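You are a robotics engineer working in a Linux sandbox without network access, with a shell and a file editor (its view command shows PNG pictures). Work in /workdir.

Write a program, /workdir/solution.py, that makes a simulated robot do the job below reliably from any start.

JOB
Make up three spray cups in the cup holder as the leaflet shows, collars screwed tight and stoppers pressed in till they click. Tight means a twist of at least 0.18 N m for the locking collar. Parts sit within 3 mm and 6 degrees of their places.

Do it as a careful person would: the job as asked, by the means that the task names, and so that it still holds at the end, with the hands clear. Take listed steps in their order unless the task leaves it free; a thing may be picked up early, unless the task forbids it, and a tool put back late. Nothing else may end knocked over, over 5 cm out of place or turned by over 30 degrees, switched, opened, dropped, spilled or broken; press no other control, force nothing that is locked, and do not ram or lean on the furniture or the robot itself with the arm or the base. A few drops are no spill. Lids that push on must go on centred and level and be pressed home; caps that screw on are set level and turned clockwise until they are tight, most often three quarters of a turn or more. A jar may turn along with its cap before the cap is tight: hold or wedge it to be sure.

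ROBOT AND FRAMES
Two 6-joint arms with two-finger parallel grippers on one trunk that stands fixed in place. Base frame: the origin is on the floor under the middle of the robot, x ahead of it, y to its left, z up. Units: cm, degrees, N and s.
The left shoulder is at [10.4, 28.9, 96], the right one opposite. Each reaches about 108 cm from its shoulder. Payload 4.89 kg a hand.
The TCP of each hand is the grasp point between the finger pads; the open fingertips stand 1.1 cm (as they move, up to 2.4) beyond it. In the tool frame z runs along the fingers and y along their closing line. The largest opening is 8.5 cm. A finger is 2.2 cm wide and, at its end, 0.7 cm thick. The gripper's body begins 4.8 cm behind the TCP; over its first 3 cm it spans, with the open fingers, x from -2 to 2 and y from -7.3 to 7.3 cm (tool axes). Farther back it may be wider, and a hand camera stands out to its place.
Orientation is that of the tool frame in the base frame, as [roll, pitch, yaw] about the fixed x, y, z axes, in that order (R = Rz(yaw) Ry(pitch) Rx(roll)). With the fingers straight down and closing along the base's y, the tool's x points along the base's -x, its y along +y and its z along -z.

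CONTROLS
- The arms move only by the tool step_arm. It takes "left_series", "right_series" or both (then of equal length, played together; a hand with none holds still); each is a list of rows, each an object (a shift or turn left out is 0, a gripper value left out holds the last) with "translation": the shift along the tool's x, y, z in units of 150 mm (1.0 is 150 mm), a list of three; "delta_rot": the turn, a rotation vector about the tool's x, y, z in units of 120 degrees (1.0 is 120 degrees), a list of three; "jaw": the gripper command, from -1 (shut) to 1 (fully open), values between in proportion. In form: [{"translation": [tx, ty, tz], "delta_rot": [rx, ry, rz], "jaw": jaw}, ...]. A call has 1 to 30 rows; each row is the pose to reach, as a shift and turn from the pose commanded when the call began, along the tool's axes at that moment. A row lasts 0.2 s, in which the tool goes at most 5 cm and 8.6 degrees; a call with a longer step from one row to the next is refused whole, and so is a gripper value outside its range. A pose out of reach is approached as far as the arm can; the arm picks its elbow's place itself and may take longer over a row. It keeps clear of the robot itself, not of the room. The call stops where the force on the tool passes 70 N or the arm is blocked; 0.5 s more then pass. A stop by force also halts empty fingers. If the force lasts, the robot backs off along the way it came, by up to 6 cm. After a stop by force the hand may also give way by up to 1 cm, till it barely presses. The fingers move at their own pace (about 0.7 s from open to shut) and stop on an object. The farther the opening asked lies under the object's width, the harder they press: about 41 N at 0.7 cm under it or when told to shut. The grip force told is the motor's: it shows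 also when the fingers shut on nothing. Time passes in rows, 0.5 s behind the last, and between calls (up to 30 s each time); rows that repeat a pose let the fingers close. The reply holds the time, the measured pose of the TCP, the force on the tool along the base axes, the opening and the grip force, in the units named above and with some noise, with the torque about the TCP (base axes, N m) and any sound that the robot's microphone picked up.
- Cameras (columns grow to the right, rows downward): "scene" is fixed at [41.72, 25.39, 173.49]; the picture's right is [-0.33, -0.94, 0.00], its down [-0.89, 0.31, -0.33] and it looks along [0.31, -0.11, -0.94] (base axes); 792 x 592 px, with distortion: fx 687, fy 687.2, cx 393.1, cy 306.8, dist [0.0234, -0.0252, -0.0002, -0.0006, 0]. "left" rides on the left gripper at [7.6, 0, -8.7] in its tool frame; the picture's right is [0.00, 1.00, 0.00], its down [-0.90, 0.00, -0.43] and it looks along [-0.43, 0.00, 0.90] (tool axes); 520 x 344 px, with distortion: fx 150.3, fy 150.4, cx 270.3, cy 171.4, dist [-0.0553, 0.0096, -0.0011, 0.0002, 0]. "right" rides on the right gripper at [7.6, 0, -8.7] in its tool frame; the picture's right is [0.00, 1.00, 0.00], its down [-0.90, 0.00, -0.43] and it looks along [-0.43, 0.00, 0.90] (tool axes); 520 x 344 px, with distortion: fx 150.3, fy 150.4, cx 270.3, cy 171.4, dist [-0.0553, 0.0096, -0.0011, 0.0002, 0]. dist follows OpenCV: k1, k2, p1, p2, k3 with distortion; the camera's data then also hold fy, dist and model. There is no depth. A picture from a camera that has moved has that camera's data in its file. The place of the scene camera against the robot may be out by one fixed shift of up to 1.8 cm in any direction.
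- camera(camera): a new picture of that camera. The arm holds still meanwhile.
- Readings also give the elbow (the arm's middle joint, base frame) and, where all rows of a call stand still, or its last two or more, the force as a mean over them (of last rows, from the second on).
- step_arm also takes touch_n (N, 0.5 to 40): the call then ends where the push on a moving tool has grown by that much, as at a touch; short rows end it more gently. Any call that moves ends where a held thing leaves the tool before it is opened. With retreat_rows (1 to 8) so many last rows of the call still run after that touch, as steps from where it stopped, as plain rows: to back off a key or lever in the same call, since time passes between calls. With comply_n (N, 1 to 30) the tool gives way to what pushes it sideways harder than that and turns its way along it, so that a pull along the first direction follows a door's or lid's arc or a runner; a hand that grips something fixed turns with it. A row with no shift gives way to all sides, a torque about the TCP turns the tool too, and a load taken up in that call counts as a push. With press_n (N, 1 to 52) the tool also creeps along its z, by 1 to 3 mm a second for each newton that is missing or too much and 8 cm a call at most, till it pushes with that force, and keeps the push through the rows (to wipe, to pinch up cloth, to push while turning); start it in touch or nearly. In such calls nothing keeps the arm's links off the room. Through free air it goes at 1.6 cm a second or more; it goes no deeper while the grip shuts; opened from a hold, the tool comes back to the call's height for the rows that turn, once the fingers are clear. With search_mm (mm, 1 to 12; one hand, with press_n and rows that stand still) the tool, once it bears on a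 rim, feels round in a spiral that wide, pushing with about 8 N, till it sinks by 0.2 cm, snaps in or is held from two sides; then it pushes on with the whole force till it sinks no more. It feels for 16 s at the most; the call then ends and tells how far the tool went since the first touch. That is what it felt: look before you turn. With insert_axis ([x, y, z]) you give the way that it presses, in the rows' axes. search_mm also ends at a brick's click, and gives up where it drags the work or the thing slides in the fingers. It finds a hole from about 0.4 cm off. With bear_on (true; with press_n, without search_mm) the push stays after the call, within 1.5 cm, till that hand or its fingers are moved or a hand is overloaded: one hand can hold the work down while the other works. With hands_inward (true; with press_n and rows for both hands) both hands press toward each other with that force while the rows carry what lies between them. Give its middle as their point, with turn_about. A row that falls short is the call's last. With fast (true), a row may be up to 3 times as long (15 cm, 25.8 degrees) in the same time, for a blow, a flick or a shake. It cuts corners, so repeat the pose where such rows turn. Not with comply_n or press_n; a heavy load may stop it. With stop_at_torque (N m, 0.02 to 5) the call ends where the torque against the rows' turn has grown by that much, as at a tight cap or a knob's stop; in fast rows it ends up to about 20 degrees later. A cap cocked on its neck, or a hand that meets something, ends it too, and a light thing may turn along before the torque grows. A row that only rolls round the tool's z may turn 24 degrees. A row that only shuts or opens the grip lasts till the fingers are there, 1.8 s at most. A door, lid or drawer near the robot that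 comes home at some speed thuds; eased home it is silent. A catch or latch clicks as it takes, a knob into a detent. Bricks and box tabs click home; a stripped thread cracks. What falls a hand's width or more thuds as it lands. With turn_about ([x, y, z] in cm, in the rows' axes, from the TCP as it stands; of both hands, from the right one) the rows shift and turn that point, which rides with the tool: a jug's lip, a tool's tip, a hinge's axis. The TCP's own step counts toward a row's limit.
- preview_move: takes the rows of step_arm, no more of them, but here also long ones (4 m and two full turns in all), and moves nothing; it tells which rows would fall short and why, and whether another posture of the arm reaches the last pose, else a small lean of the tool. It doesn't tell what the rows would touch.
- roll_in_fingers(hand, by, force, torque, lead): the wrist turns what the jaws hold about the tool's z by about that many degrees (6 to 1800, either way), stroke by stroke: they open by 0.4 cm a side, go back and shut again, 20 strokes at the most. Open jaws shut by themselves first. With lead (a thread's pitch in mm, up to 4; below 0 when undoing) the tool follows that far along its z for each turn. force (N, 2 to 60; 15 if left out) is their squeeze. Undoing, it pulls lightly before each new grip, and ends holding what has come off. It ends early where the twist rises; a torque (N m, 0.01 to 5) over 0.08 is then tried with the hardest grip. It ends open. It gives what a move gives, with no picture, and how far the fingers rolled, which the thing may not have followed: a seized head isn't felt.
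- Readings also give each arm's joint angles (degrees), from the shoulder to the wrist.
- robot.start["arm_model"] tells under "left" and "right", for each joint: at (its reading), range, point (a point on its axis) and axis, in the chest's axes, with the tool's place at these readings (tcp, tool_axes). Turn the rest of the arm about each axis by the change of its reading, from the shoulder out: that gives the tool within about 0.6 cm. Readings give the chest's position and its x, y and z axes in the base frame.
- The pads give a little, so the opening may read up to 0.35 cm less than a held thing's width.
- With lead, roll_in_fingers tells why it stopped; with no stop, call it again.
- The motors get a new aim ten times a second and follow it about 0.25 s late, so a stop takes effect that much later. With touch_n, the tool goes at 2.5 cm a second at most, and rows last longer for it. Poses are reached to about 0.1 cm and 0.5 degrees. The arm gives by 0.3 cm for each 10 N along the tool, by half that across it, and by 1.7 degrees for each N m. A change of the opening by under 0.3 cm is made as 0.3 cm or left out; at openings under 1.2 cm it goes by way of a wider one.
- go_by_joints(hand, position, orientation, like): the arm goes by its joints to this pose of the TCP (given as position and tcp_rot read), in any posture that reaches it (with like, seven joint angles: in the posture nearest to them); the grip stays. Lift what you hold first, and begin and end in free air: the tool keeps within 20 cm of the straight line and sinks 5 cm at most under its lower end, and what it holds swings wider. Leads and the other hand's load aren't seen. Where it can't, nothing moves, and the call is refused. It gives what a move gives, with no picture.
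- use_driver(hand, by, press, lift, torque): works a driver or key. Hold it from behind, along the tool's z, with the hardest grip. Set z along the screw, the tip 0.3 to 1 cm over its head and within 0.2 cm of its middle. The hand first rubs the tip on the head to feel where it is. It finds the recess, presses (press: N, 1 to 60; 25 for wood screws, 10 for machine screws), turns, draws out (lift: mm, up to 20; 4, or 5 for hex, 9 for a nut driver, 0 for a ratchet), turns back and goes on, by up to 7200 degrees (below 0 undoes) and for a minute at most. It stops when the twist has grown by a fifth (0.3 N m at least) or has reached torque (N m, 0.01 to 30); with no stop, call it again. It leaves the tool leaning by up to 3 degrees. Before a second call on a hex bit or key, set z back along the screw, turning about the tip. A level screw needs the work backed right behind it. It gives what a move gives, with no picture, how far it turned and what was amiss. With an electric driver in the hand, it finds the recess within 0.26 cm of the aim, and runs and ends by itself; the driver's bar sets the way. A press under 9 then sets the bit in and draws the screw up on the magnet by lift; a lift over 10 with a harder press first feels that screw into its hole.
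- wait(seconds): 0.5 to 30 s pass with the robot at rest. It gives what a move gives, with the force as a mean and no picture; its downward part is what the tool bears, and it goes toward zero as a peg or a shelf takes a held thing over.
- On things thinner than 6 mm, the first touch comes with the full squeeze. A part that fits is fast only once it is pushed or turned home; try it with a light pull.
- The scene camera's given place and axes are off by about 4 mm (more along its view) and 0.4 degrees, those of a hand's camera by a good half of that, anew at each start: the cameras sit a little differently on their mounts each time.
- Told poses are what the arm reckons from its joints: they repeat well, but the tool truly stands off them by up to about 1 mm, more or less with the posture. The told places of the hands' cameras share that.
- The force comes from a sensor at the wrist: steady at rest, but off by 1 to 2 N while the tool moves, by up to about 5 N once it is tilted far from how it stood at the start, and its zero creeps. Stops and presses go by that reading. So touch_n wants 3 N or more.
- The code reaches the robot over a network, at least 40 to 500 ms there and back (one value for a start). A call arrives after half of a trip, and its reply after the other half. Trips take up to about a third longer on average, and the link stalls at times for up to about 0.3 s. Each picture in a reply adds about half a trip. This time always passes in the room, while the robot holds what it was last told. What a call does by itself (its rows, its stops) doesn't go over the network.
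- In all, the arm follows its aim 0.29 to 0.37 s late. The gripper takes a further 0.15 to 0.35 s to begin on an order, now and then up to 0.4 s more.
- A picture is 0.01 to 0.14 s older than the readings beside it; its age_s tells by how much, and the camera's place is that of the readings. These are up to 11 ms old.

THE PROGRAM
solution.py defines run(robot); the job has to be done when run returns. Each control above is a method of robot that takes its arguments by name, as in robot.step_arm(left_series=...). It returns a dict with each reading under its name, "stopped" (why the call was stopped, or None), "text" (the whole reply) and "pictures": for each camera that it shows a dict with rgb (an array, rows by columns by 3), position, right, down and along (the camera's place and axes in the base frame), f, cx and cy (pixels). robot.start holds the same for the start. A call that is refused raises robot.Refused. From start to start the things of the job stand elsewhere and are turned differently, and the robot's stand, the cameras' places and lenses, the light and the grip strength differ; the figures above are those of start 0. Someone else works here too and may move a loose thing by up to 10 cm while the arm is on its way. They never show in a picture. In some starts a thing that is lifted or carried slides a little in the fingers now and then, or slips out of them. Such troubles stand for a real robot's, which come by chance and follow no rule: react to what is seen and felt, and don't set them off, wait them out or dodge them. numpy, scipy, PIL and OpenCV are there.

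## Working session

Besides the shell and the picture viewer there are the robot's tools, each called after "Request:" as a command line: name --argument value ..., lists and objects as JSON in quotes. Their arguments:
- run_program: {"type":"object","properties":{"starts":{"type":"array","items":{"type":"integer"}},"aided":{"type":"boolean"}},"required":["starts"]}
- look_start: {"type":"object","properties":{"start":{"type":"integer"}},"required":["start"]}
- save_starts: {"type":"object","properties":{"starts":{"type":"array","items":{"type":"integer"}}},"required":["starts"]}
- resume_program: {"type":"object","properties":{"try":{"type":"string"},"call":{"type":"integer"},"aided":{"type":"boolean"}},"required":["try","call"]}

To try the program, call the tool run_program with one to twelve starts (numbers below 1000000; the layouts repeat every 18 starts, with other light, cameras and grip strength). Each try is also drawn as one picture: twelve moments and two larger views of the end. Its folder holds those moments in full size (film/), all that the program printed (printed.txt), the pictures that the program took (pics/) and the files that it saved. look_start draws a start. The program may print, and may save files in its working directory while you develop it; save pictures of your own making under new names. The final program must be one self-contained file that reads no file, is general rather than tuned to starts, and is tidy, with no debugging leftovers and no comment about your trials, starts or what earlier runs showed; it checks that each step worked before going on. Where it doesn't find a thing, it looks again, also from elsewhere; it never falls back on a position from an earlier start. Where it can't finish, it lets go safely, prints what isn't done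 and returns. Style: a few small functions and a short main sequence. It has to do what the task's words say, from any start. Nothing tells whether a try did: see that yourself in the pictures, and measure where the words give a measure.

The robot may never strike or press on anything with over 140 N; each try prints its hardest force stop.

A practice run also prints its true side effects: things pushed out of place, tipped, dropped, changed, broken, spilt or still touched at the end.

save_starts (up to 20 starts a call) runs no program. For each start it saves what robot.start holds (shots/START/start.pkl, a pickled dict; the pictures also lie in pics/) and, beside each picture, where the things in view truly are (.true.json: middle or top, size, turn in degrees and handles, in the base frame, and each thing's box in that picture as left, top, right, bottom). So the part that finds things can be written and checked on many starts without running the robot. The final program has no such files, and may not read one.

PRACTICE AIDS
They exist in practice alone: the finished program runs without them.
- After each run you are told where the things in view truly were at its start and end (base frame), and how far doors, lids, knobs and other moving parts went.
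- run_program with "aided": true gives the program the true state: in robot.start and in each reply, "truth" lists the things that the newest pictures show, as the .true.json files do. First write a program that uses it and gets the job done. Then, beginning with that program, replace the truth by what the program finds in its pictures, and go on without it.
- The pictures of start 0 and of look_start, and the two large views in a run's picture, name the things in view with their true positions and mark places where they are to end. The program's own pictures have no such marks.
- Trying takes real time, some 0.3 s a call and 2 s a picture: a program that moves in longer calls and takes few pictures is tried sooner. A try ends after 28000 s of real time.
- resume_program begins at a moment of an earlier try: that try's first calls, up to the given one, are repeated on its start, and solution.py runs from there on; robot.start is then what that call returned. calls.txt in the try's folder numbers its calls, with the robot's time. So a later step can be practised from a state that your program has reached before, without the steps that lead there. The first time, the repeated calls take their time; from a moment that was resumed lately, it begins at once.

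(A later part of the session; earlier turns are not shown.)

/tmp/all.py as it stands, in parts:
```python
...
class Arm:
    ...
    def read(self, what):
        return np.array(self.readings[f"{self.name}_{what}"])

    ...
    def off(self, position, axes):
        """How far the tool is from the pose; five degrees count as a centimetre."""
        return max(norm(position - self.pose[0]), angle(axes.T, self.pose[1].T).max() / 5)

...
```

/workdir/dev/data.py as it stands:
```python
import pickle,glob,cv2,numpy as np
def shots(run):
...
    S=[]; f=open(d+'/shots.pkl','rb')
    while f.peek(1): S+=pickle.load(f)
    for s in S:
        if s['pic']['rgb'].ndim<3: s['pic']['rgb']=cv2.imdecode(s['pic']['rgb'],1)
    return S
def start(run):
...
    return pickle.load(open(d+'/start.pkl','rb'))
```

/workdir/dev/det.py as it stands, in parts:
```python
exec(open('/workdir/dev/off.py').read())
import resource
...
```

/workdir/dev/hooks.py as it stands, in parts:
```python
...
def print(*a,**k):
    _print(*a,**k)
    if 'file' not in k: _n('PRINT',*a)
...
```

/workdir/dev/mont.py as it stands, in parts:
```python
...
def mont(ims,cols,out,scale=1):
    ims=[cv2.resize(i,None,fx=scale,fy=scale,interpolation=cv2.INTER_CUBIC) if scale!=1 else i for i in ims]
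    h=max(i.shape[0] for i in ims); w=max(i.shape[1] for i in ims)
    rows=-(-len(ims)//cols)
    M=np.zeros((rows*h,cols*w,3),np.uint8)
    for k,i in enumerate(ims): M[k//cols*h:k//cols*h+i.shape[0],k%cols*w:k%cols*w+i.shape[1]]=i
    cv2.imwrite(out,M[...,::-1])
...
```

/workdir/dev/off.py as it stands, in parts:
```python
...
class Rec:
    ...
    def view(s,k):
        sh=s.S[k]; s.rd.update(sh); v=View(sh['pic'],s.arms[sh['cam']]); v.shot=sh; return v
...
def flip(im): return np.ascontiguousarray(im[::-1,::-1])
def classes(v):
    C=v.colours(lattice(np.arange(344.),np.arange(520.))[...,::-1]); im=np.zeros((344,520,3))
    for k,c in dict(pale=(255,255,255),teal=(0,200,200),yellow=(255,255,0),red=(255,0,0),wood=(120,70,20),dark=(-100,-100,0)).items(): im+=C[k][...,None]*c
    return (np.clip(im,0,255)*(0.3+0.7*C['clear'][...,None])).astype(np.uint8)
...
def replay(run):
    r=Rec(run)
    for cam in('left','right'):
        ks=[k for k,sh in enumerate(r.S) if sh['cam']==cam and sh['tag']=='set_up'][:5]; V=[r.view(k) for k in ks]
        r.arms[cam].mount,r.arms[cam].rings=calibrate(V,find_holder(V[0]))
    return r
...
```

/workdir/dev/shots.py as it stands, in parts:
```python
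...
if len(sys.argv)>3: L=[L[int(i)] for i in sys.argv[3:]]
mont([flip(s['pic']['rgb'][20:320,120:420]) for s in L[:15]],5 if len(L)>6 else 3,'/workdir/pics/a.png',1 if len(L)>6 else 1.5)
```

Request:
run_program --starts '[100,112,113,114,115,116,117,118,119,120,121,122]' --aided true

```text
start 100: the program ran to its end; ended at 1352 s after 608 calls; force stops 0; side effects: none; picture: runs/022_start100/film.png
truly, at the start (base frame, cm): outer cup middle [70.6, 38.6, 78.8], turned -52.0 degrees; cup liner middle [80.4, 37.8, 78.6], turned -13.0 degrees; strainer lid middle [67.7, -20.7, 77.0], turned -90.0 degrees; outer cup middle [71.2, 22.2, 78.8], turned 114.0 degrees; cup liner middle [67.4, 13.1, 77.4], turned -9.0 degrees; strainer lid middle [67.7, -29.5, 77.0], turned -90.0 degrees; outer cup middle [81.4, 18.6, 78.8], turned 179.0 degrees; cup liner middle [79.8, 26.2, 78.6], turned 57.0 degrees; strainer lid middle [66.1, -41.6, 77.0], turned 156.0 degrees; locking collar middle [76.3, -20.7, 76.0], turned -90.0 degrees; spout stopper middle [83.3, -20.7, 76.4], turned -90.0 degrees; locking collar middle [76.3, -29.5, 76.0], turned -90.0 degrees; spout stopper middle [82.1, -27.8, 76.1], turned 63.0 degrees; locking collar middle [77.9, -39.6, 76.0], turned 37.0 degrees; spout stopper middle [83.6, -43.1, 75.2], turned -179.0 degrees; cup board middle [74.8, 27.7, 74.6], turned -93.0 degrees
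truly, at the end (base frame, cm): outer cup middle [78.0, -1.0, 78.6], turned 122.0 degrees; cup liner middle [78.0, -1.0, 78.9], turned 179.0 degrees; strainer lid middle [78.0, 7.7, 83.4], turned 178.0 degrees; outer cup middle [78.0, -9.8, 78.6], turned -22.0 degrees; cup liner middle [78.0, -9.8, 78.9], turned -114.0 degrees; strainer lid middle [78.0, -1.0, 83.4], turned 170.0 degrees; outer cup middle [78.0, 7.8, 78.6], turned 38.0 degrees; cup liner middle [78.0, 7.7, 78.9], turned -104.0 degrees; strainer lid middle [78.0, -9.9, 83.4], turned 53.0 degrees; locking collar middle [78.0, -1.0, 82.2], turned 175.0 degrees; spout stopper middle [78.0, 7.7, 85.6], turned -75.0 degrees; locking collar middle [78.0, -9.8, 82.2], turned -157.0 degrees; spout stopper middle [78.0, -9.9, 85.6], turned -165.0 degrees; locking collar middle [78.0, 7.8, 82.2], turned -22.0 degrees; spout stopper middle [78.0, -1.0, 85.6], turned -119.0 degrees; lid board middle [74.9, -29.5, 75.0], turned -90.0 degrees
stopper 2: a part is no longer where it was

start 112: the program ran to its end; ended at 1334 s after 587 calls; force stops 0; side effects: none; picture: runs/022_start112/film.png
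truly, at the start (base frame, cm): outer cup middle [69.5, 37.7, 78.8], turned -150.0 degrees; cup liner middle [82.5, 35.9, 76.1], turned -80.0 degrees; strainer lid middle [62.9, -18.8, 77.0], turned 167.0 degrees; outer cup middle [64.7, 27.0, 78.8], turned -90.0 degrees; cup liner middle [76.6, 27.5, 78.6], turned -69.0 degrees; strainer lid middle [62.7, -29.5, 77.0], turned -90.0 degrees; outer cup middle [63.4, 9.5, 76.3], turned -11.0 degrees; cup liner middle [75.4, 17.4, 78.6], turned -146.0 degrees; strainer lid middle [60.4, -43.3, 76.5], turned -76.0 degrees; locking collar middle [71.3, -20.7, 76.0], turned -90.0 degrees; spout stopper middle [78.3, -20.7, 76.4], turned -90.0 degrees; locking collar middle [72.4, -30.3, 76.0], turned 104.0 degrees; spout stopper middle [78.1, -27.0, 76.1], turned 168.0 degrees; locking collar middle [74.5, -41.7, 76.0], turned -118.0 degrees; spout stopper middle [80.8, -38.6, 76.1], turned -102.0 degrees; cup board middle [68.9, 27.0, 74.6], turned -90.0 degrees
truly, at the end (base frame, cm): outer cup middle [72.9, -9.8, 78.6], turned 48.0 degrees; cup liner middle [73.0, 7.8, 78.9], turned 63.0 degrees; strainer lid middle [73.0, -1.0, 83.4], turned 54.0 degrees; outer cup middle [73.0, -1.0, 78.6], turned 91.0 degrees; cup liner middle [72.9, -9.8, 78.9], turned 128.0 degrees; strainer lid middle [73.0, 7.8, 83.4], turned -176.0 degrees; outer cup middle [73.0, 7.8, 78.6], turned -141.0 degrees; cup liner middle [73.0, -1.0, 78.9], turned 56.0 degrees; strainer lid middle [72.9, -9.7, 83.4], turned -91.0 degrees; locking collar middle [73.0, -1.0, 82.2], turned 180.0 degrees; spout stopper middle [73.0, 7.8, 85.6], turned -67.0 degrees; locking collar middle [73.0, 7.8, 82.2], turned 29.0 degrees; spout stopper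 middle [72.9, -9.7, 85.6], turned -95.0 degrees; locking collar middle [72.9, -9.8, 82.2], turned 159.0 degrees; spout stopper middle [73.0, -1.0, 85.6], turned 122.0 degrees; lid board middle [69.9, -29.5, 75.0], turned -90.0 degrees
collar 1: a part is no longer where it was

start 113: the program ran to its end; ended at 1381 s after 553 calls; force stops 0; side effects: none; picture: runs/022_start113/film.png
truly, at the start (base frame, cm): outer cup middle [54.7, 35.1, 78.8], turned -90.0 degrees; cup liner middle [65.4, 34.8, 78.6], turned -36.0 degrees; strainer lid middle [52.7, -20.7, 77.0], turned -90.0 degrees; outer cup middle [54.7, 27.0, 78.8], turned -90.0 degrees; cup liner middle [73.7, 25.9, 76.1], turned -101.0 degrees; strainer lid middle [54.0, -29.9, 77.0], turned -74.0 degrees; outer cup middle [54.6, 16.6, 78.8], turned -179.0 degrees; cup liner middle [61.5, 16.2, 78.6], turned 170.0 degrees; strainer lid middle [51.5, -41.8, 77.0], turned -87.0 degrees; locking collar middle [62.2, -18.5, 76.0], turned 171.0 degrees; spout stopper middle [66.8, -25.0, 76.1], turned -46.0 degrees; locking collar middle [61.3, -29.5, 76.0], turned -90.0 degrees; spout stopper middle [68.3, -29.5, 76.4], turned -90.0 degrees; locking collar middle [60.8, -41.3, 76.0], turned 35.0 degrees; spout stopper middle [73.5, -41.2, 74.9], turned 111.0 degrees; lid board middle [59.9, -29.5, 75.0], turned -90.0 degrees
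truly, at the end (base frame, cm): outer cup middle [63.0, -0.9, 78.6], turned 35.0 degrees; cup liner middle [63.0, -9.8, 78.9], turned 156.0 degrees; strainer lid middle [62.9, 7.7, 83.4], turned 170.0 degrees; outer cup middle [62.9, 7.7, 78.6], turned 92.0 degrees; cup liner middle [62.9, 7.7, 78.9], turned 34.0 degrees; strainer lid middle [63.0, -1.0, 83.4], turned -173.0 degrees; outer cup middle [62.9, -9.9, 78.6], turned 36.0 degrees; cup liner middle [63.0, -1.0, 78.9], turned 52.0 degrees; strainer lid middle [62.9, -9.8, 83.4], turned -167.0 degrees; locking collar middle [62.9, -9.9, 82.2], turned 67.0 degrees; spout stopper middle [63.0, -1.0, 85.6], turned 171.0 degrees; locking collar middle [62.9, 7.7, 82.2], turned -168.0 degrees; spout stopper middle [62.9, 7.7, 85.6], turned 18.0 degrees; locking collar middle [63.0, -0.9, 82.2], turned -25.0 degrees; spout stopper middle [62.9, -9.8, 85.6], turned -83.0 degrees; cup board middle [58.9, 27.0, 74.6], turned -90.0 degrees

start 114: the program ran to its end; ended at 1471 s after 632 calls; force stops 0; side effects: none; picture: runs/022_start114/film.png
truly, at the start (base frame, cm): outer cup middle [70.6, 48.5, 76.3], turned 0.0 degrees; cup liner middle [78.1, 40.1, 78.6], turned -90.0 degrees; strainer lid middle [67.8, -17.1, 77.0], turned -87.0 degrees; outer cup middle [73.6, 31.1, 78.8], turned 2.0 degrees; cup liner middle [81.5, 31.9, 78.6], turned -96.0 degrees; strainer lid middle [68.2, -25.9, 77.0], turned -87.0 degrees; outer cup middle [66.1, 29.4, 78.8], turned 91.0 degrees; cup liner middle [85.9, 24.4, 76.1], turned -90.0 degrees; strainer lid middle [63.5, -35.8, 76.5], turned 14.0 degrees; locking collar middle [76.4, -16.7, 76.0], turned -87.0 degrees; spout stopper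 middle [81.9, -13.8, 76.1], turned 127.0 degrees; locking collar middle [76.8, -25.5, 76.0], turned -87.0 degrees; spout stopper middle [82.3, -21.3, 76.1], turned -79.0 degrees; locking collar middle [77.2, -34.3, 76.0], turned -87.0 degrees; spout stopper middle [88.1, -38.2, 74.9], turned -67.0 degrees; lid board middle [75.4, -25.6, 75.0], turned -87.0 degrees
truly, at the end (base frame, cm): outer cup middle [78.0, 12.7, 78.6], turned 40.0 degrees; cup liner middle [77.9, 4.0, 78.9], turned 101.0 degrees; strainer lid middle [77.9, 4.0, 83.4], turned 158.0 degrees; outer cup middle [78.0, 4.0, 78.6], turned -143.0 degrees; cup liner middle [77.9, -4.8, 78.9], turned 121.0 degrees; strainer lid middle [77.9, 12.7, 83.4], turned 172.0 degrees; outer cup middle [77.9, -4.9, 78.6], turned -47.0 degrees; cup liner middle [77.9, 12.7, 78.9], turned -28.0 degrees; strainer lid middle [77.9, -4.8, 83.4], turned -92.0 degrees; locking collar middle [78.0, 4.0, 82.2], turned 176.0 degrees; spout stopper middle [77.9, -4.8, 85.6], turned -86.0 degrees; locking collar middle [77.9, -4.9, 82.2], turned -160.0 degrees; spout stopper middle [77.9, 4.0, 85.6], turned 159.0 degrees; locking collar middle [78.0, 12.7, 82.2], turned 161.0 degrees; spout stopper middle [77.9, 12.7, 85.6], turned -95.0 degrees; lid board middle [75.4, -25.6, 75.0], turned -87.0 degrees

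start 115: the program ran to its end; ended at 1710 s after 692 calls; force stops 0; side effects: none; picture: runs/022_start115/film.png
truly, at the start (base frame, cm): outer cup middle [69.6, 35.7, 78.8], turned 75.0 degrees; cup liner middle [78.7, 43.4, 76.1], turned -17.0 degrees; strainer lid middle [62.7, -20.7, 77.0], turned -90.0 degrees; outer cup middle [64.8, 27.3, 78.8], turned -131.0 degrees; cup liner middle [75.4, 26.4, 78.6], turned -99.0 degrees; strainer lid middle [63.6, -28.3, 77.0], turned 166.0 degrees; outer cup middle [63.3, 13.6, 77.6], turned 137.0 degrees; cup liner middle [74.2, 18.4, 78.6], turned -99.0 degrees; strainer lid middle [62.7, -38.3, 77.0], turned -90.0 degrees; locking collar middle [71.3, -20.7, 76.0], turned -90.0 degrees; spout stopper middle [76.5, -23.9, 76.1], turned 128.0 degrees; locking collar middle [71.3, -29.5, 76.0], turned -90.0 degrees; spout stopper middle [78.3, -31.8, 76.1], turned 19.0 degrees; locking collar middle [71.3, -38.3, 76.0], turned -90.0 degrees; spout stopper middle [82.4, -37.2, 74.9], turned -14.0 degrees; lid board middle [69.9, -29.5, 75.0], turned -90.0 degrees
truly, at the end (base frame, cm): outer cup middle [73.0, 7.7, 78.6], turned -65.0 degrees; cup liner middle [73.0, 7.7, 78.9], turned 62.0 degrees; strainer lid middle [73.0, -1.1, 83.4], turned 158.0 degrees; outer cup middle [73.0, -1.0, 78.6], turned 33.0 degrees; cup liner middle [73.0, -1.0, 78.9], turned 95.0 degrees; strainer lid middle [73.0, -9.8, 83.4], turned 63.0 degrees; outer cup middle [73.0, -9.8, 78.6], turned -3.0 degrees; cup liner middle [73.0, -9.8, 78.9], turned 162.0 degrees; strainer lid middle [73.0, 7.8, 83.4], turned -167.0 degrees; locking collar middle [73.0, -9.8, 82.2], turned -104.0 degrees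; spout stopper middle [73.0, 7.8, 85.6], turned 52.0 degrees; locking collar middle [73.0, -1.0, 82.2], turned 159.0 degrees; spout stopper middle [73.0, -1.1, 85.6], turned 162.0 degrees; locking collar middle [73.0, 7.7, 82.2], turned -115.0 degrees; spout stopper middle [73.0, -9.8, 85.6], turned 126.0 degrees; lid board middle [69.9, -29.5, 75.0], turned -90.0 degrees
liner 1: the liner is not in the fingers as it should be
liner 1: the liner is not in the fingers as it should be

start 116: the program ran to its end; ended at 1517 s after 618 calls; force stops 0; side effects: none; picture: runs/022_start116/film.png
truly, at the start (base frame, cm): outer cup middle [64.7, 40.1, 78.8], turned -90.0 degrees; cup liner middle [81.1, 41.3, 76.1], turned -97.0 degrees; strainer lid middle [62.7, -15.7, 77.0], turned -90.0 degrees; outer cup middle [64.7, 32.0, 78.8], turned -90.0 degrees; cup liner middle [82.2, 31.4, 76.1], turned 116.0 degrees; strainer lid middle [62.9, -25.5, 77.0], turned 96.0 degrees; outer cup middle [63.7, 16.6, 77.6], turned 162.0 degrees; cup liner middle [73.1, 23.9, 78.6], turned -90.0 degrees; strainer lid middle [60.2, -38.4, 76.4], turned -77.0 degrees; locking collar middle [71.3, -15.7, 76.0], turned -90.0 degrees; spout stopper middle [77.6, -20.1, 76.1], turned -51.0 degrees; locking collar middle [71.3, -24.5, 76.0], turned -90.0 degrees; spout stopper middle [78.3, -24.5, 76.4], turned -90.0 degrees; locking collar middle [72.2, -36.5, 76.0], turned -176.0 degrees; spout stopper middle [78.3, -33.3, 76.4], turned -90.0 degrees; lid board middle [69.9, -24.5, 75.0], turned -90.0 degrees
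truly, at the end (base frame, cm): outer cup middle [73.0, 4.0, 78.6], turned 22.0 degrees; cup liner middle [73.0, 3.9, 78.9], turned 170.0 degrees; strainer lid middle [73.0, 4.0, 83.4], turned 161.0 degrees; outer cup middle [73.0, 12.7, 78.6], turned 133.0 degrees; cup liner middle [72.9, 12.7, 78.9], turned -93.0 degrees; strainer lid middle [72.9, 12.7, 83.4], turned 2.0 degrees; outer cup middle [72.9, -4.7, 78.6], turned 26.0 degrees; cup liner middle [72.9, -4.7, 78.9], turned 106.0 degrees; strainer lid middle [73.0, -4.7, 83.4], turned -91.0 degrees; locking collar middle [72.9, -4.7, 82.2], turned 179.0 degrees; spout stopper middle [73.0, -4.7, 85.6], turned -147.0 degrees; locking collar middle [73.0, 4.0, 82.2], turned -164.0 degrees; spout stopper middle [73.0, 4.0, 85.6], turned -67.0 degrees; locking collar middle [73.0, 12.7, 82.2], turned 103.0 degrees; spout stopper middle [72.9, 12.7, 85.6], turned -49.0 degrees; cup board middle [68.9, 32.0, 74.6], turned -90.0 degrees
collar 2: the collar is not in the fingers as it should be

start 117: the program ran to its end; ended at 1183 s after 484 calls; force stops 0; side effects: none; picture: runs/022_start117/film.png
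truly, at the start (base frame, cm): outer cup middle [59.7, 40.1, 78.8], turned -90.0 degrees; cup liner middle [71.2, 39.5, 78.6], turned 62.0 degrees; strainer lid middle [57.7, -15.7, 77.0], turned -90.0 degrees; outer cup middle [59.7, 32.0, 78.8], turned -90.0 degrees; cup liner middle [72.1, 31.2, 78.6], turned -88.0 degrees; strainer lid middle [57.6, -23.7, 77.0], turned 39.0 degrees; outer cup middle [55.7, 22.6, 78.8], turned -39.0 degrees; cup liner middle [68.1, 23.9, 78.6], turned -90.0 degrees; strainer lid middle [54.6, -35.3, 77.0], turned -146.0 degrees; locking collar middle [67.2, -15.6, 76.0], turned -3.0 degrees; spout stopper middle [73.3, -15.7, 76.4], turned -90.0 degrees; locking collar middle [66.3, -24.5, 76.0], turned -90.0 degrees; spout stopper middle [73.3, -24.5, 76.4], turned -90.0 degrees; locking collar middle [66.3, -33.3, 76.0], turned -90.0 degrees; spout stopper middle [73.3, -33.3, 76.4], turned -90.0 degrees; lid board middle [64.9, -24.5, 75.0], turned -90.0 degrees
truly, at the end (base frame, cm): outer cup middle [67.9, 4.0, 78.6], turned 51.0 degrees; cup liner middle [68.0, 12.8, 78.9], turned -105.0 degrees; strainer lid middle [68.0, 4.0, 83.4], turned 161.0 degrees; outer cup middle [68.0, 12.7, 78.6], turned 87.0 degrees; cup liner middle [67.9, 4.1, 78.9], turned 142.0 degrees; strainer lid middle [67.9, 12.8, 83.4], turned -63.0 degrees; outer cup middle [67.9, -4.8, 78.6], turned 153.0 degrees; cup liner middle [67.9, -4.8, 78.9], turned 86.0 degrees; strainer lid middle [67.9, -4.7, 83.4], turned 127.0 degrees; locking collar middle [67.9, -4.8, 82.2], turned -110.0 degrees; spout stopper middle [67.9, 12.8, 85.6], turned -63.0 degrees; locking collar middle [67.9, 4.0, 82.2], turned 178.0 degrees; spout stopper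 middle [68.0, 4.0, 85.6], turned -70.0 degrees; locking collar middle [68.0, 12.7, 82.2], turned -132.0 degrees; spout stopper middle [67.9, -4.7, 85.6], turned -63.0 degrees; cup board middle [63.9, 32.0, 74.6], turned -90.0 degrees

start 118: the program ran to its end; ended at 1527 s after 686 calls; force stops 0; side effects: none; picture: runs/022_start118/film.png
truly, at the start (base frame, cm): outer cup middle [70.6, 38.6, 78.8], turned -52.0 degrees; cup liner middle [80.4, 37.8, 78.6], turned -13.0 degrees; strainer lid middle [67.7, -20.7, 77.0], turned -90.0 degrees; outer cup middle [71.2, 22.2, 78.8], turned 114.0 degrees; cup liner middle [67.4, 13.1, 77.4], turned -9.0 degrees; strainer lid middle [67.7, -29.5, 77.0], turned -90.0 degrees; outer cup middle [81.4, 18.6, 78.8], turned 179.0 degrees; cup liner middle [79.8, 26.2, 78.6], turned 57.0 degrees; strainer lid middle [66.1, -41.6, 77.0], turned 156.0 degrees; locking collar middle [76.3, -20.7, 76.0], turned -90.0 degrees; spout stopper middle [83.3, -20.7, 76.4], turned -90.0 degrees; locking collar middle [76.3, -29.5, 76.0], turned -90.0 degrees; spout stopper middle [82.1, -27.8, 76.1], turned 63.0 degrees; locking collar middle [77.9, -39.6, 76.0], turned 37.0 degrees; spout stopper middle [83.6, -43.1, 75.2], turned -179.0 degrees; cup board middle [74.8, 27.7, 74.6], turned -93.0 degrees
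truly, at the end (base frame, cm): outer cup middle [78.0, -9.8, 78.6], turned 153.0 degrees; cup liner middle [77.9, 7.8, 78.9], turned -178.0 degrees; strainer lid middle [77.9, 7.7, 83.4], turned 162.0 degrees; outer cup middle [78.0, -1.1, 78.6], turned -64.0 degrees; cup liner middle [78.0, -1.1, 78.9], turned -148.0 degrees; strainer lid middle [78.0, -9.8, 83.4], turned 156.0 degrees; outer cup middle [78.0, 7.7, 78.6], turned 45.0 degrees; cup liner middle [78.0, -9.8, 78.9], turned -95.0 degrees; strainer lid middle [78.0, -1.0, 83.4], turned 66.0 degrees; locking collar middle [78.0, -9.8, 82.2], turned 177.0 degrees; spout stopper middle [77.9, 7.7, 85.6], turned -62.0 degrees; locking collar middle [78.0, -1.1, 82.2], turned 159.0 degrees; spout stopper middle [78.0, -9.8, 85.6], turned 176.0 degrees; locking collar middle [78.0, 7.7, 82.2], turned -33.0 degrees; spout stopper middle [78.0, -1.0, 85.6], turned -117.0 degrees; cup board middle [74.8, 27.7, 74.6], turned -93.0 degrees
stopper 1: the stopper does not go in

start 119: the program crashed; ended at 67 s after 48 calls; force stops 0; side effects: none; picture: runs/022_start119/film.png
truly, at the start (base frame, cm): outer cup middle [60.8, 38.9, 78.8], turned -154.0 degrees; cup liner middle [68.7, 36.7, 78.6], turned 162.0 degrees; strainer lid middle [62.7, -20.7, 77.0], turned -90.0 degrees; outer cup middle [65.4, 22.9, 78.8], turned -64.0 degrees; cup liner middle [76.9, 26.1, 78.6], turned 73.0 degrees; strainer lid middle [62.7, -29.5, 77.0], turned -90.0 degrees; outer cup middle [64.0, 12.7, 77.6], turned 89.0 degrees; cup liner middle [82.1, 20.3, 76.1], turned 98.0 degrees; strainer lid middle [62.7, -38.3, 77.0], turned -90.0 degrees; locking collar middle [72.2, -19.4, 76.0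], turned -4.0 degrees; spout stopper middle [78.3, -20.7, 76.4], turned -90.0 degrees; locking collar middle [71.3, -29.5, 76.0], turned -90.0 degrees; spout stopper middle [77.0, -31.5, 76.1], turned -163.0 degrees; locking collar middle [70.8, -39.4, 76.0], turned 1.0 degrees; spout stopper middle [76.6, -39.7, 76.1], turned -175.0 degrees; lid board middle [69.9, -29.5, 75.0], turned -90.0 degrees
truly, at the end (base frame, cm): outer cup middle [60.8, 38.9, 78.8], turned -154.0 degrees; cup liner middle [68.7, 36.7, 78.6], turned 162.0 degrees; strainer lid middle [62.7, -20.7, 77.0], turned -90.0 degrees; outer cup middle [65.4, 22.9, 78.8], turned -64.0 degrees; cup liner middle [76.9, 26.1, 78.6], turned 73.0 degrees; strainer lid middle [62.7, -29.5, 77.0], turned -90.0 degrees; outer cup middle [64.0, 12.7, 77.6], turned 89.0 degrees; cup liner middle [82.1, 20.3, 76.1], turned 98.0 degrees; strainer lid middle [62.7, -38.3, 77.0], turned -90.0 degrees; locking collar middle [72.2, -19.4, 76.0], turned -4.0 degrees; spout stopper middle [78.3, -20.7, 76.4], turned -90.0 degrees; locking collar middle [71.3, -29.5, 76.0], turned -90.0 degrees; spout stopper middle [77.0, -31.5, 76.1], turned -163.0 degrees; locking collar middle [70.8, -39.4, 76.0], turned 1.0 degrees; spout stopper middle [76.6, -39.7, 76.1], turned -175.0 degrees; cup board middle [68.9, 27.0, 74.6], turned -90.0 degrees
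Traceback (most recent call last):
  File "solution.py", line 1291, in run
    _run(PROXY)
    ~~~~^^^^^^^
  File "solution.py", line 1199, in run
    job.set_up()
    ~~~~~~~~~~^^
  File "solution.py", line 1223, in g
    try: r=f(*a,**k)
           ~^^^^^^^^
  File "solution.py", line 963, in set_up
    self.bench = Bench(np.mean([arm.rings for arm in self.arms], 0), views)
                 ~~~~~^^^^^^^^^^^^^^^^^^^^^^^^^^^^^^^^^^^^^^^^^^^^^^^^^^^^^
  File "solution.py", line 630, in __init__
    self.front, self.left = find_ends(views, self.middle)
                            ~~~~~~~~~^^^^^^^^^^^^^^^^^^^^
  File "solution.py", line 590, in find_ends
    return points[front, 0, 0], points[0, np.flatnonzero(ground[front:].mean(0) > 0.4)[-1], 1]
                                          ~~~~~~~~~~~~~~~~~~~~~~~~~~~~~~~~~~~~~~~~~~~~^^^^
IndexError: index -1 is out of bounds for axis 0 with size 0

start 120: the program ran to its end; ended at 1463 s after 607 calls; force stops 0; side effects: none; picture: runs/022_start120/film.png
truly, at the start (base frame, cm): outer cup middle [70.0, 49.0, 76.3], turned 10.0 degrees; cup liner middle [82.0, 43.5, 78.6], turned 5.0 degrees; strainer lid middle [72.8, -18.8, 77.0], turned 14.0 degrees; outer cup middle [71.7, 32.8, 78.8], turned -99.0 degrees; cup liner middle [93.4, 31.4, 76.1], turned -86.0 degrees; strainer lid middle [72.1, -26.9, 77.0], turned -173.0 degrees; outer cup middle [70.8, 23.9, 78.8], turned -61.0 degrees; cup liner middle [86.6, 23.3, 78.6], turned -179.0 degrees; strainer lid middle [70.5, -38.4, 76.5], turned 40.0 degrees; locking collar middle [81.3, -15.7, 76.0], turned -90.0 degrees; spout stopper middle [88.3, -15.7, 76.4], turned -90.0 degrees; locking collar middle [81.3, -24.5, 76.0],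 turned -90.0 degrees; spout stopper middle [88.3, -24.5, 76.4], turned -90.0 degrees; locking collar middle [80.2, -36.8, 76.0], turned 75.0 degrees; spout stopper middle [93.5, -15.1, 74.9], turned 80.0 degrees; cup board middle [78.9, 32.0, 74.6], turned -90.0 degrees
truly, at the end (base frame, cm): outer cup middle [82.9, 12.8, 78.6], turned 104.0 degrees; cup liner middle [83.0, -4.9, 78.9], turned -169.0 degrees; strainer lid middle [83.1, 4.1, 83.4], turned -91.0 degrees; outer cup middle [83.0, 4.1, 78.6], turned 113.0 degrees; cup liner middle [83.0, 12.9, 78.9], turned 59.0 degrees; strainer lid middle [83.0, 12.9, 83.4], turned 90.0 degrees; outer cup middle [83.0, -4.9, 78.6], turned 135.0 degrees; cup liner middle [83.1, 4.0, 78.9], turned 11.0 degrees; strainer lid middle [82.9, -5.0, 83.4], turned 35.0 degrees; locking collar middle [83.0, -4.9, 82.2], turned 166.0 degrees; spout stopper middle [83.0, 12.9, 85.6], turned -71.0 degrees; locking collar middle [83.0, 4.1, 82.2], turned 152.0 degrees; spout stopper middle [83.1, 4.1, 85.6], turned -73.0 degrees; locking collar middle [82.9, 12.8, 82.2], turned 12.0 degrees; spout stopper middle [82.9, -5.0, 85.6], turned -169.0 degrees; cup board middle [78.9, 32.0, 74.6], turned -90.0 degrees
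liner 2: the top of the stack is not as it should be

start 121: the program ran to its end; ended at 1823 s after 876 calls; force stops 0; side effects: none; picture: runs/022_start121/film.png
truly, at the start (base frame, cm): outer cup middle [59.6, 43.9, 76.3], turned 4.0 degrees; cup liner middle [72.1, 34.1, 78.6], turned 153.0 degrees; strainer lid middle [57.7, -20.7, 77.0], turned -90.0 degrees; outer cup middle [58.7, 26.9, 78.8], turned 163.0 degrees; cup liner middle [70.5, 26.8, 78.6], turned 173.0 degrees; strainer lid middle [59.5, -28.9, 77.0], turned -90.0 degrees; outer cup middle [56.5, 19.5, 78.8], turned -79.0 degrees; cup liner middle [75.6, 18.3, 77.3], turned 98.0 degrees; strainer lid middle [58.1, -40.4, 77.0], turned -160.0 degrees; locking collar middle [67.5, -19.6, 76.0], turned 16.0 degrees; spout stopper middle [73.3, -20.7, 76.4], turned -90.0 degrees; locking collar middle [66.3, -29.5, 76.0], turned -90.0 degrees; spout stopper middle [73.3, -29.5, 76.4], turned -90.0 degrees; locking collar middle [66.6, -41.2, 76.0], turned -62.0 degrees; spout stopper middle [77.8, -32.6, 74.9], turned -21.0 degrees; cup board middle [63.9, 27.0, 74.6], turned -90.0 degrees
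truly, at the end (base frame, cm): outer cup middle [68.0, 7.8, 78.6], turned 27.0 degrees; cup liner middle [68.0, -1.1, 78.9], turned -14.0 degrees; strainer lid middle [68.0, -1.0, 83.4], turned 159.0 degrees; outer cup middle [68.0, -9.8, 78.6], turned -48.0 degrees; cup liner middle [68.0, -9.9, 78.9], turned -36.0 degrees; strainer lid middle [68.0, 7.7, 83.4], turned 178.0 degrees; outer cup middle [68.0, -1.0, 78.6], turned 112.0 degrees; cup liner middle [68.0, 7.8, 78.9], turned -48.0 degrees; strainer lid middle [68.0, -9.8, 83.4], turned 115.0 degrees; locking collar middle [68.0, 7.8, 82.2], turned -86.0 degrees; spout stopper middle [68.0, -1.0, 85.6], turned -83.0 degrees; locking collar middle [68.0, -1.0, 82.2], turned -142.0 degrees; spout stopper middle [68.0, 7.7, 85.6], turned -76.0 degrees; locking collar middle [68.0, -9.8, 82.2], turned -117.0 degrees; spout stopper middle [68.0, -9.8, 85.6], turned -77.0 degrees; lid board middle [64.9, -29.5, 75.0], turned -90.0 degrees
cup 1: a part is no longer where it was
cup 3: stopped in row 17 (left hand): the held thing left the tool; the commanded pose is now the measured one
collar 3: the hand met something at the collar
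collar 1: no way to bring a collar to the holder
stopper 1: the stopper does not go in

start 122: the program ran to its end; ended at 1367 s after 631 calls; force stops 0; side effects: none; picture: runs/022_start122/film.png
truly, at the start (base frame, cm): outer cup middle [67.4, 37.1, 78.8], turned 104.0 degrees; cup liner middle [78.4, 37.7, 78.6], turned -60.0 degrees; strainer lid middle [68.3, -20.0, 77.0], turned -93.0 degrees; outer cup middle [66.9, 28.2, 78.8], turned 100.0 degrees; cup liner middle [78.1, 27.0, 78.6], turned -90.0 degrees; strainer lid middle [67.9, -28.8, 77.0], turned -93.0 degrees; outer cup middle [69.0, 10.5, 76.3], turned 180.0 degrees; cup liner middle [78.1, 18.9, 78.6], turned -90.0 degrees; strainer lid middle [67.1, -40.7, 77.0], turned 38.0 degrees; locking collar middle [75.4, -21.1, 76.0], turned -89.0 degrees; spout stopper middle [79.8, -22.2, 76.1], turned 142.0 degrees; locking collar middle [76.5, -29.2, 76.0], turned -93.0 degrees; spout stopper middle [82.2, -24.9, 76.1], turned 110.0 degrees; locking collar middle [76.0, -38.0, 76.0], turned -93.0 degrees; spout stopper middle [83.0, -38.3, 76.4], turned -93.0 degrees; cup board middle [73.9, 27.0, 74.6], turned -90.0 degrees
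truly, at the end (base frame, cm): outer cup middle [78.0, -0.9, 78.6], turned -83.0 degrees; cup liner middle [77.9, -9.8, 78.9], turned 153.0 degrees; strainer lid middle [77.9, -9.8, 83.4], turned 142.0 degrees; outer cup middle [77.9, -9.8, 78.6], turned -52.0 degrees; cup liner middle [78.0, 7.8, 78.9], turned 108.0 degrees; strainer lid middle [78.0, 7.8, 83.4], turned 172.0 degrees; outer cup middle [78.0, 7.8, 78.6], turned 140.0 degrees; cup liner middle [78.0, -1.0, 78.9], turned 152.0 degrees; strainer lid middle [77.9, -1.0, 83.4], turned -55.0 degrees; locking collar middle [78.0, -0.9, 82.2], turned -110.0 degrees; spout stopper middle [77.9, -1.0, 85.6], turned 108.0 degrees; locking collar middle [77.9, -9.8, 82.2], turned -159.0 degrees; spout stopper middle [77.9, -9.8, 85.6], turned -37.0 degrees; locking collar middle [78.0, 7.8, 82.2], turned -128.0 degrees; spout stopper middle [78.0, 7.8, 85.6], turned -61.0 degrees; cup board middle [73.9, 27.0, 74.6], turned -90.0 degrees
cup 1: a part is no longer where it was
stopper 1: a part is no longer where it was
```

```bash
cd /workdir && cat > /tmp/a.py <<'E'
exec(open('/workdir/dev/off.py').read())
r=replay('022_start119'); A=[r.view(k) for k in range(18) if k not in (1,2,3,4,10,11,12,13)]
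print([ (a.name,a.bench_tone,a.rings[1]) for a in r.arms.values()])
ims=[]
for k in (0,1,5,6):
    ims+= [flip(A[k].lens['rgb']),flip(classes(A[k]))]
mont(ims,2,'pics/a.png')
E
python /tmp/a.py
```

```text
[('left', array([-0.17,  0.09,  4.43], dtype=float32), array([72.88, -0.97, 77.25])), ('right', array([-0.29,  0.01,  5.17], dtype=float32), array([72.87, -1.15, 77.25]))]
```

View /workdir/pics/a.png

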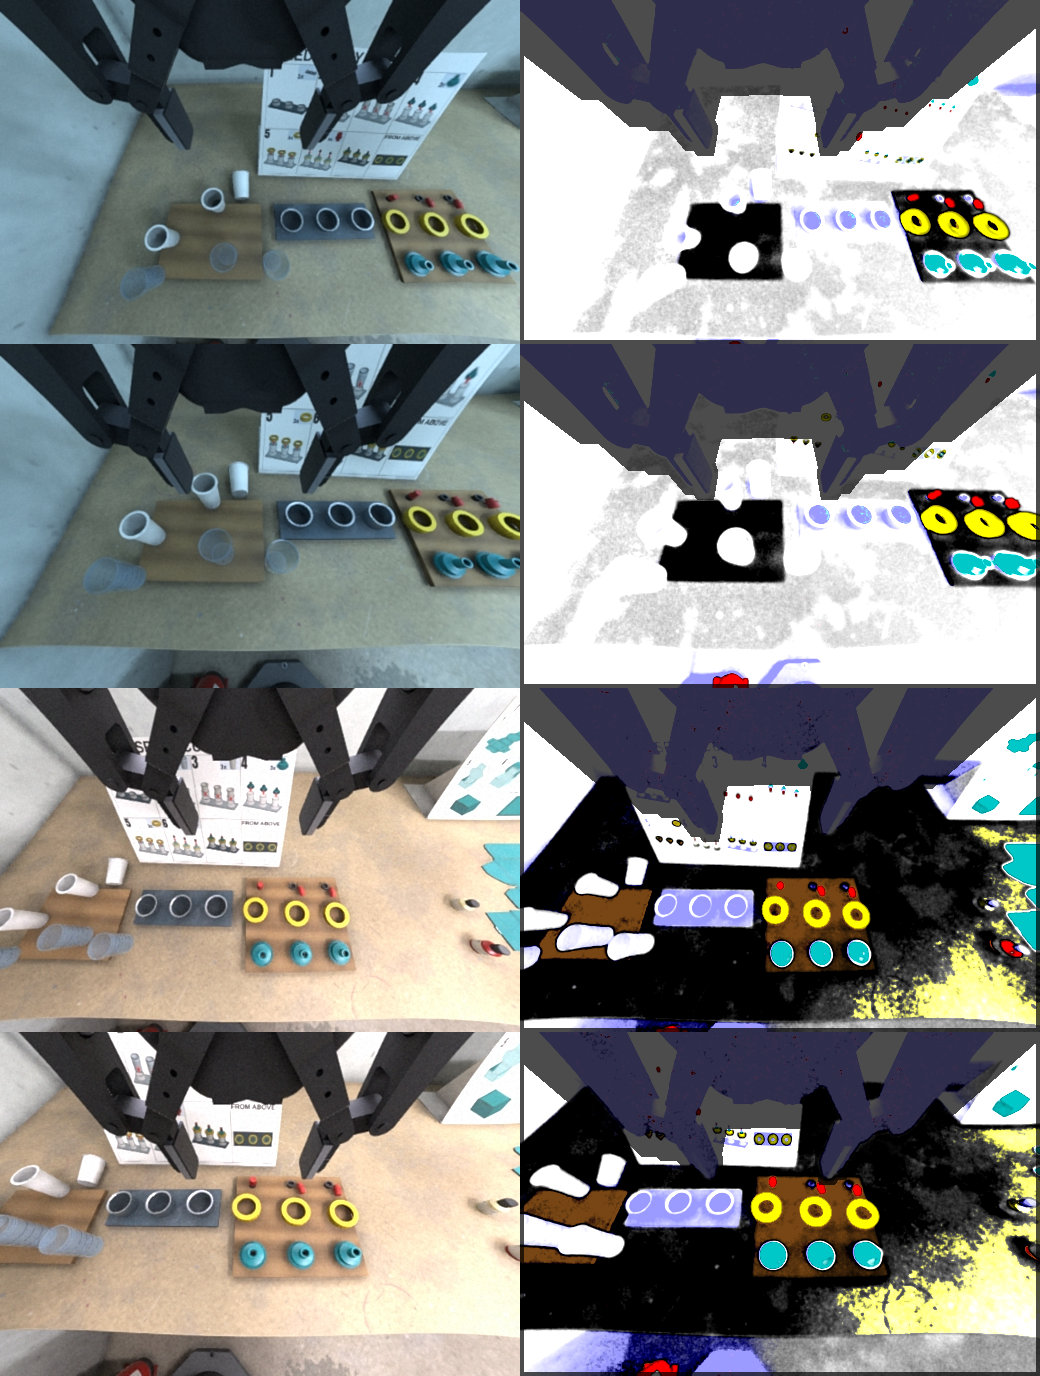

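```bash
cd /workdir && ls shots; ls shots/$(ls shots | head -1) shots/$(ls shots | head -1)/pics; cat dev/data.py; ls dev
```

```text
0
1
10
11
12
13
14
15
16
17
2
3
4
5
6
7
8
9
shots/0:
pics
start.pkl

shots/0/pics:
000_left.json
000_left.png
000_left.true.json
000_right.json
000_right.png
000_right.true.json
000_scene.json
000_scene.png
000_scene.true.json
import pickle,glob,cv2,numpy as np
def shots(run):
    d=glob.glob(f'/workdir/runs/{run}' if '_' in str(run) else f'/workdir/runs/01[67]_start{run}')[0]
    S=[]; f=open(d+'/shots.pkl','rb')
    while f.peek(1): S+=pickle.load(f)
    for s in S:
        if s['pic']['rgb'].ndim<3: s['pic']['rgb']=cv2.imdecode(s['pic']['rgb'],1)
    return S
def start(run):
    d=glob.glob(f'/workdir/runs/{run}' if '_' in str(run) else f'/workdir/runs/01[67]_start{run}')[0]
    return pickle.load(open(d+'/start.pkl','rb'))
acc.py
benches.py
cam.py
cases.py
data.py
det.py
e1.py
e2.py
e3.py
e4.py
e5.py
e6.py
e7.py
e8.py
gone.py
hooks.py
lib0.py
marks.py
mk.sh
mont.py
off.py
old_arm.py
plans.py
rebuild.py
rundet.sh
runplans.sh
shots.py
stress.py
sub.py
t1.py
white.pkl
white.py
wrap.py
```

Request:
save_starts --starts '[200,201,202,203,204,205,206,207,208,209,210,211,212,213,214,215,216,217,218,219]'

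```text
shots/200: start.pkl, pics/000_scene.true.json, pics/000_right.true.json, pics/000_left.true.json
shots/201: start.pkl, pics/000_scene.true.json, pics/000_right.true.json, pics/000_left.true.json
shots/202: start.pkl, pics/000_scene.true.json, pics/000_right.true.json, pics/000_left.true.json
shots/203: start.pkl, pics/000_scene.true.json, pics/000_right.true.json, pics/000_left.true.json
shots/204: start.pkl, pics/000_scene.true.json, pics/000_right.true.json, pics/000_left.true.json
shots/205: start.pkl, pics/000_scene.true.json, pics/000_right.true.json, pics/000_left.true.json
shots/206: start.pkl, pics/000_scene.true.json, pics/000_right.true.json, pics/000_left.true.json
shots/207: start.pkl, pics/000_scene.true.json, pics/000_right.true.json, pics/000_left.true.json
shots/208: start.pkl, pics/000_scene.true.json, pics/000_right.true.json, pics/000_left.true.json
shots/209: start.pkl, pics/000_scene.true.json, pics/000_right.true.json, pics/000_left.true.json
shots/210: start.pkl, pics/000_scene.true.json, pics/000_right.true.json, pics/000_left.true.json
shots/211: start.pkl, pics/000_scene.true.json, pics/000_right.true.json, pics/000_left.true.json
shots/212: start.pkl, pics/000_scene.true.json, pics/000_right.true.json, pics/000_left.true.json
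shots/213: start.pkl, pics/000_scene.true.json, pics/000_right.true.json, pics/000_left.true.json
shots/214: start.pkl, pics/000_scene.true.json, pics/000_right.true.json, pics/000_left.true.json
shots/215: start.pkl, pics/000_scene.true.json, pics/000_right.true.json, pics/000_left.true.json
shots/216: start.pkl, pics/000_scene.true.json, pics/000_right.true.json, pics/000_left.true.json
shots/217: start.pkl, pics/000_scene.true.json, pics/000_right.true.json, pics/000_left.true.json
shots/218: start.pkl, pics/000_scene.true.json, pics/000_right.true.json, pics/000_left.true.json
shots/219: start.pkl, pics/000_scene.true.json, pics/000_right.true.json, pics/000_left.true.json
```

Request:
save_starts --starts '[220,221,222,223,224,225,226,227,228,229,230,231,232,233,234,235,236,237,238,239]'

```text
shots/220: start.pkl, pics/000_scene.true.json, pics/000_right.true.json, pics/000_left.true.json
shots/221: start.pkl, pics/000_scene.true.json, pics/000_right.true.json, pics/000_left.true.json
shots/222: start.pkl, pics/000_scene.true.json, pics/000_right.true.json, pics/000_left.true.json
shots/223: start.pkl, pics/000_scene.true.json, pics/000_right.true.json, pics/000_left.true.json
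shots/224: start.pkl, pics/000_scene.true.json, pics/000_right.true.json, pics/000_left.true.json
shots/225: start.pkl, pics/000_scene.true.json, pics/000_right.true.json, pics/000_left.true.json
shots/226: start.pkl, pics/000_scene.true.json, pics/000_right.true.json, pics/000_left.true.json
shots/227: start.pkl, pics/000_scene.true.json, pics/000_right.true.json, pics/000_left.true.json
shots/228: start.pkl, pics/000_scene.true.json, pics/000_right.true.json, pics/000_left.true.json
shots/229: start.pkl, pics/000_scene.true.json, pics/000_right.true.json, pics/000_left.true.json
shots/230: start.pkl, pics/000_scene.true.json, pics/000_right.true.json, pics/000_left.true.json
shots/231: start.pkl, pics/000_scene.true.json, pics/000_right.true.json, pics/000_left.true.json
shots/232: start.pkl, pics/000_scene.true.json, pics/000_right.true.json, pics/000_left.true.json
shots/233: start.pkl, pics/000_scene.true.json, pics/000_right.true.json, pics/000_left.true.json
shots/234: start.pkl, pics/000_scene.true.json, pics/000_right.true.json, pics/000_left.true.json
shots/235: start.pkl, pics/000_scene.true.json, pics/000_right.true.json, pics/000_left.true.json
shots/236: start.pkl, pics/000_scene.true.json, pics/000_right.true.json, pics/000_left.true.json
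shots/237: start.pkl, pics/000_scene.true.json, pics/000_right.true.json, pics/000_left.true.json
shots/238: start.pkl, pics/000_scene.true.json, pics/000_right.true.json, pics/000_left.true.json
shots/239: start.pkl, pics/000_scene.true.json, pics/000_right.true.json, pics/000_left.true.json
```

Request:
save_starts --starts '[240,241,242,243,244,245,246,247,248,249,250,251,252,253,254,255,256,257,258,259]'

```text
shots/240: start.pkl, pics/000_scene.true.json, pics/000_right.true.json, pics/000_left.true.json
shots/241: start.pkl, pics/000_scene.true.json, pics/000_right.true.json, pics/000_left.true.json
shots/242: start.pkl, pics/000_scene.true.json, pics/000_right.true.json, pics/000_left.true.json
shots/243: start.pkl, pics/000_scene.true.json, pics/000_right.true.json, pics/000_left.true.json
shots/244: start.pkl, pics/000_scene.true.json, pics/000_right.true.json, pics/000_left.true.json
shots/245: start.pkl, pics/000_scene.true.json, pics/000_right.true.json, pics/000_left.true.json
shots/246: start.pkl, pics/000_scene.true.json, pics/000_right.true.json, pics/000_left.true.json
shots/247: start.pkl, pics/000_scene.true.json, pics/000_right.true.json, pics/000_left.true.json
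shots/248: start.pkl, pics/000_scene.true.json, pics/000_right.true.json, pics/000_left.true.json
shots/249: start.pkl, pics/000_scene.true.json, pics/000_right.true.json, pics/000_left.true.json
shots/250: start.pkl, pics/000_scene.true.json, pics/000_right.true.json, pics/000_left.true.json
shots/251: start.pkl, pics/000_scene.true.json, pics/000_right.true.json, pics/000_left.true.json
shots/252: start.pkl, pics/000_scene.true.json, pics/000_right.true.json, pics/000_left.true.json
shots/253: start.pkl, pics/000_scene.true.json, pics/000_right.true.json, pics/000_left.true.json
shots/254: start.pkl, pics/000_scene.true.json, pics/000_right.true.json, pics/000_left.true.json
shots/255: start.pkl, pics/000_scene.true.json, pics/000_right.true.json, pics/000_left.true.json
shots/256: start.pkl, pics/000_scene.true.json, pics/000_right.true.json, pics/000_left.true.json
shots/257: start.pkl, pics/000_scene.true.json, pics/000_right.true.json, pics/000_left.true.json
shots/258: start.pkl, pics/000_scene.true.json, pics/000_right.true.json, pics/000_left.true.json
shots/259: start.pkl, pics/000_scene.true.json, pics/000_right.true.json, pics/000_left.true.json
```

Request:
save_starts --starts '[260,261,262,263,264,265,266,267,268,269,270,271,272,273,274,275,276,277,278,279]'

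```text
shots/260: start.pkl, pics/000_scene.true.json, pics/000_right.true.json, pics/000_left.true.json
shots/261: start.pkl, pics/000_scene.true.json, pics/000_right.true.json, pics/000_left.true.json
shots/262: start.pkl, pics/000_scene.true.json, pics/000_right.true.json, pics/000_left.true.json
shots/263: start.pkl, pics/000_scene.true.json, pics/000_right.true.json, pics/000_left.true.json
shots/264: start.pkl, pics/000_scene.true.json, pics/000_right.true.json, pics/000_left.true.json
shots/265: start.pkl, pics/000_scene.true.json, pics/000_right.true.json, pics/000_left.true.json
shots/266: start.pkl, pics/000_scene.true.json, pics/000_right.true.json, pics/000_left.true.json
shots/267: start.pkl, pics/000_scene.true.json, pics/000_right.true.json, pics/000_left.true.json
shots/268: start.pkl, pics/000_scene.true.json, pics/000_right.true.json, pics/000_left.true.json
shots/269: start.pkl, pics/000_scene.true.json, pics/000_right.true.json, pics/000_left.true.json
shots/270: start.pkl, pics/000_scene.true.json, pics/000_right.true.json, pics/000_left.true.json
shots/271: start.pkl, pics/000_scene.true.json, pics/000_right.true.json, pics/000_left.true.json
shots/272: start.pkl, pics/000_scene.true.json, pics/000_right.true.json, pics/000_left.true.json
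shots/273: start.pkl, pics/000_scene.true.json, pics/000_right.true.json, pics/000_left.true.json
shots/274: start.pkl, pics/000_scene.true.json, pics/000_right.true.json, pics/000_left.true.json
shots/275: start.pkl, pics/000_scene.true.json, pics/000_right.true.json, pics/000_left.true.json
shots/276: start.pkl, pics/000_scene.true.json, pics/000_right.true.json, pics/000_left.true.json
shots/277: start.pkl, pics/000_scene.true.json, pics/000_right.true.json, pics/000_left.true.json
shots/278: start.pkl, pics/000_scene.true.json, pics/000_right.true.json, pics/000_left.true.json
shots/279: start.pkl, pics/000_scene.true.json, pics/000_right.true.json, pics/000_left.true.json
```

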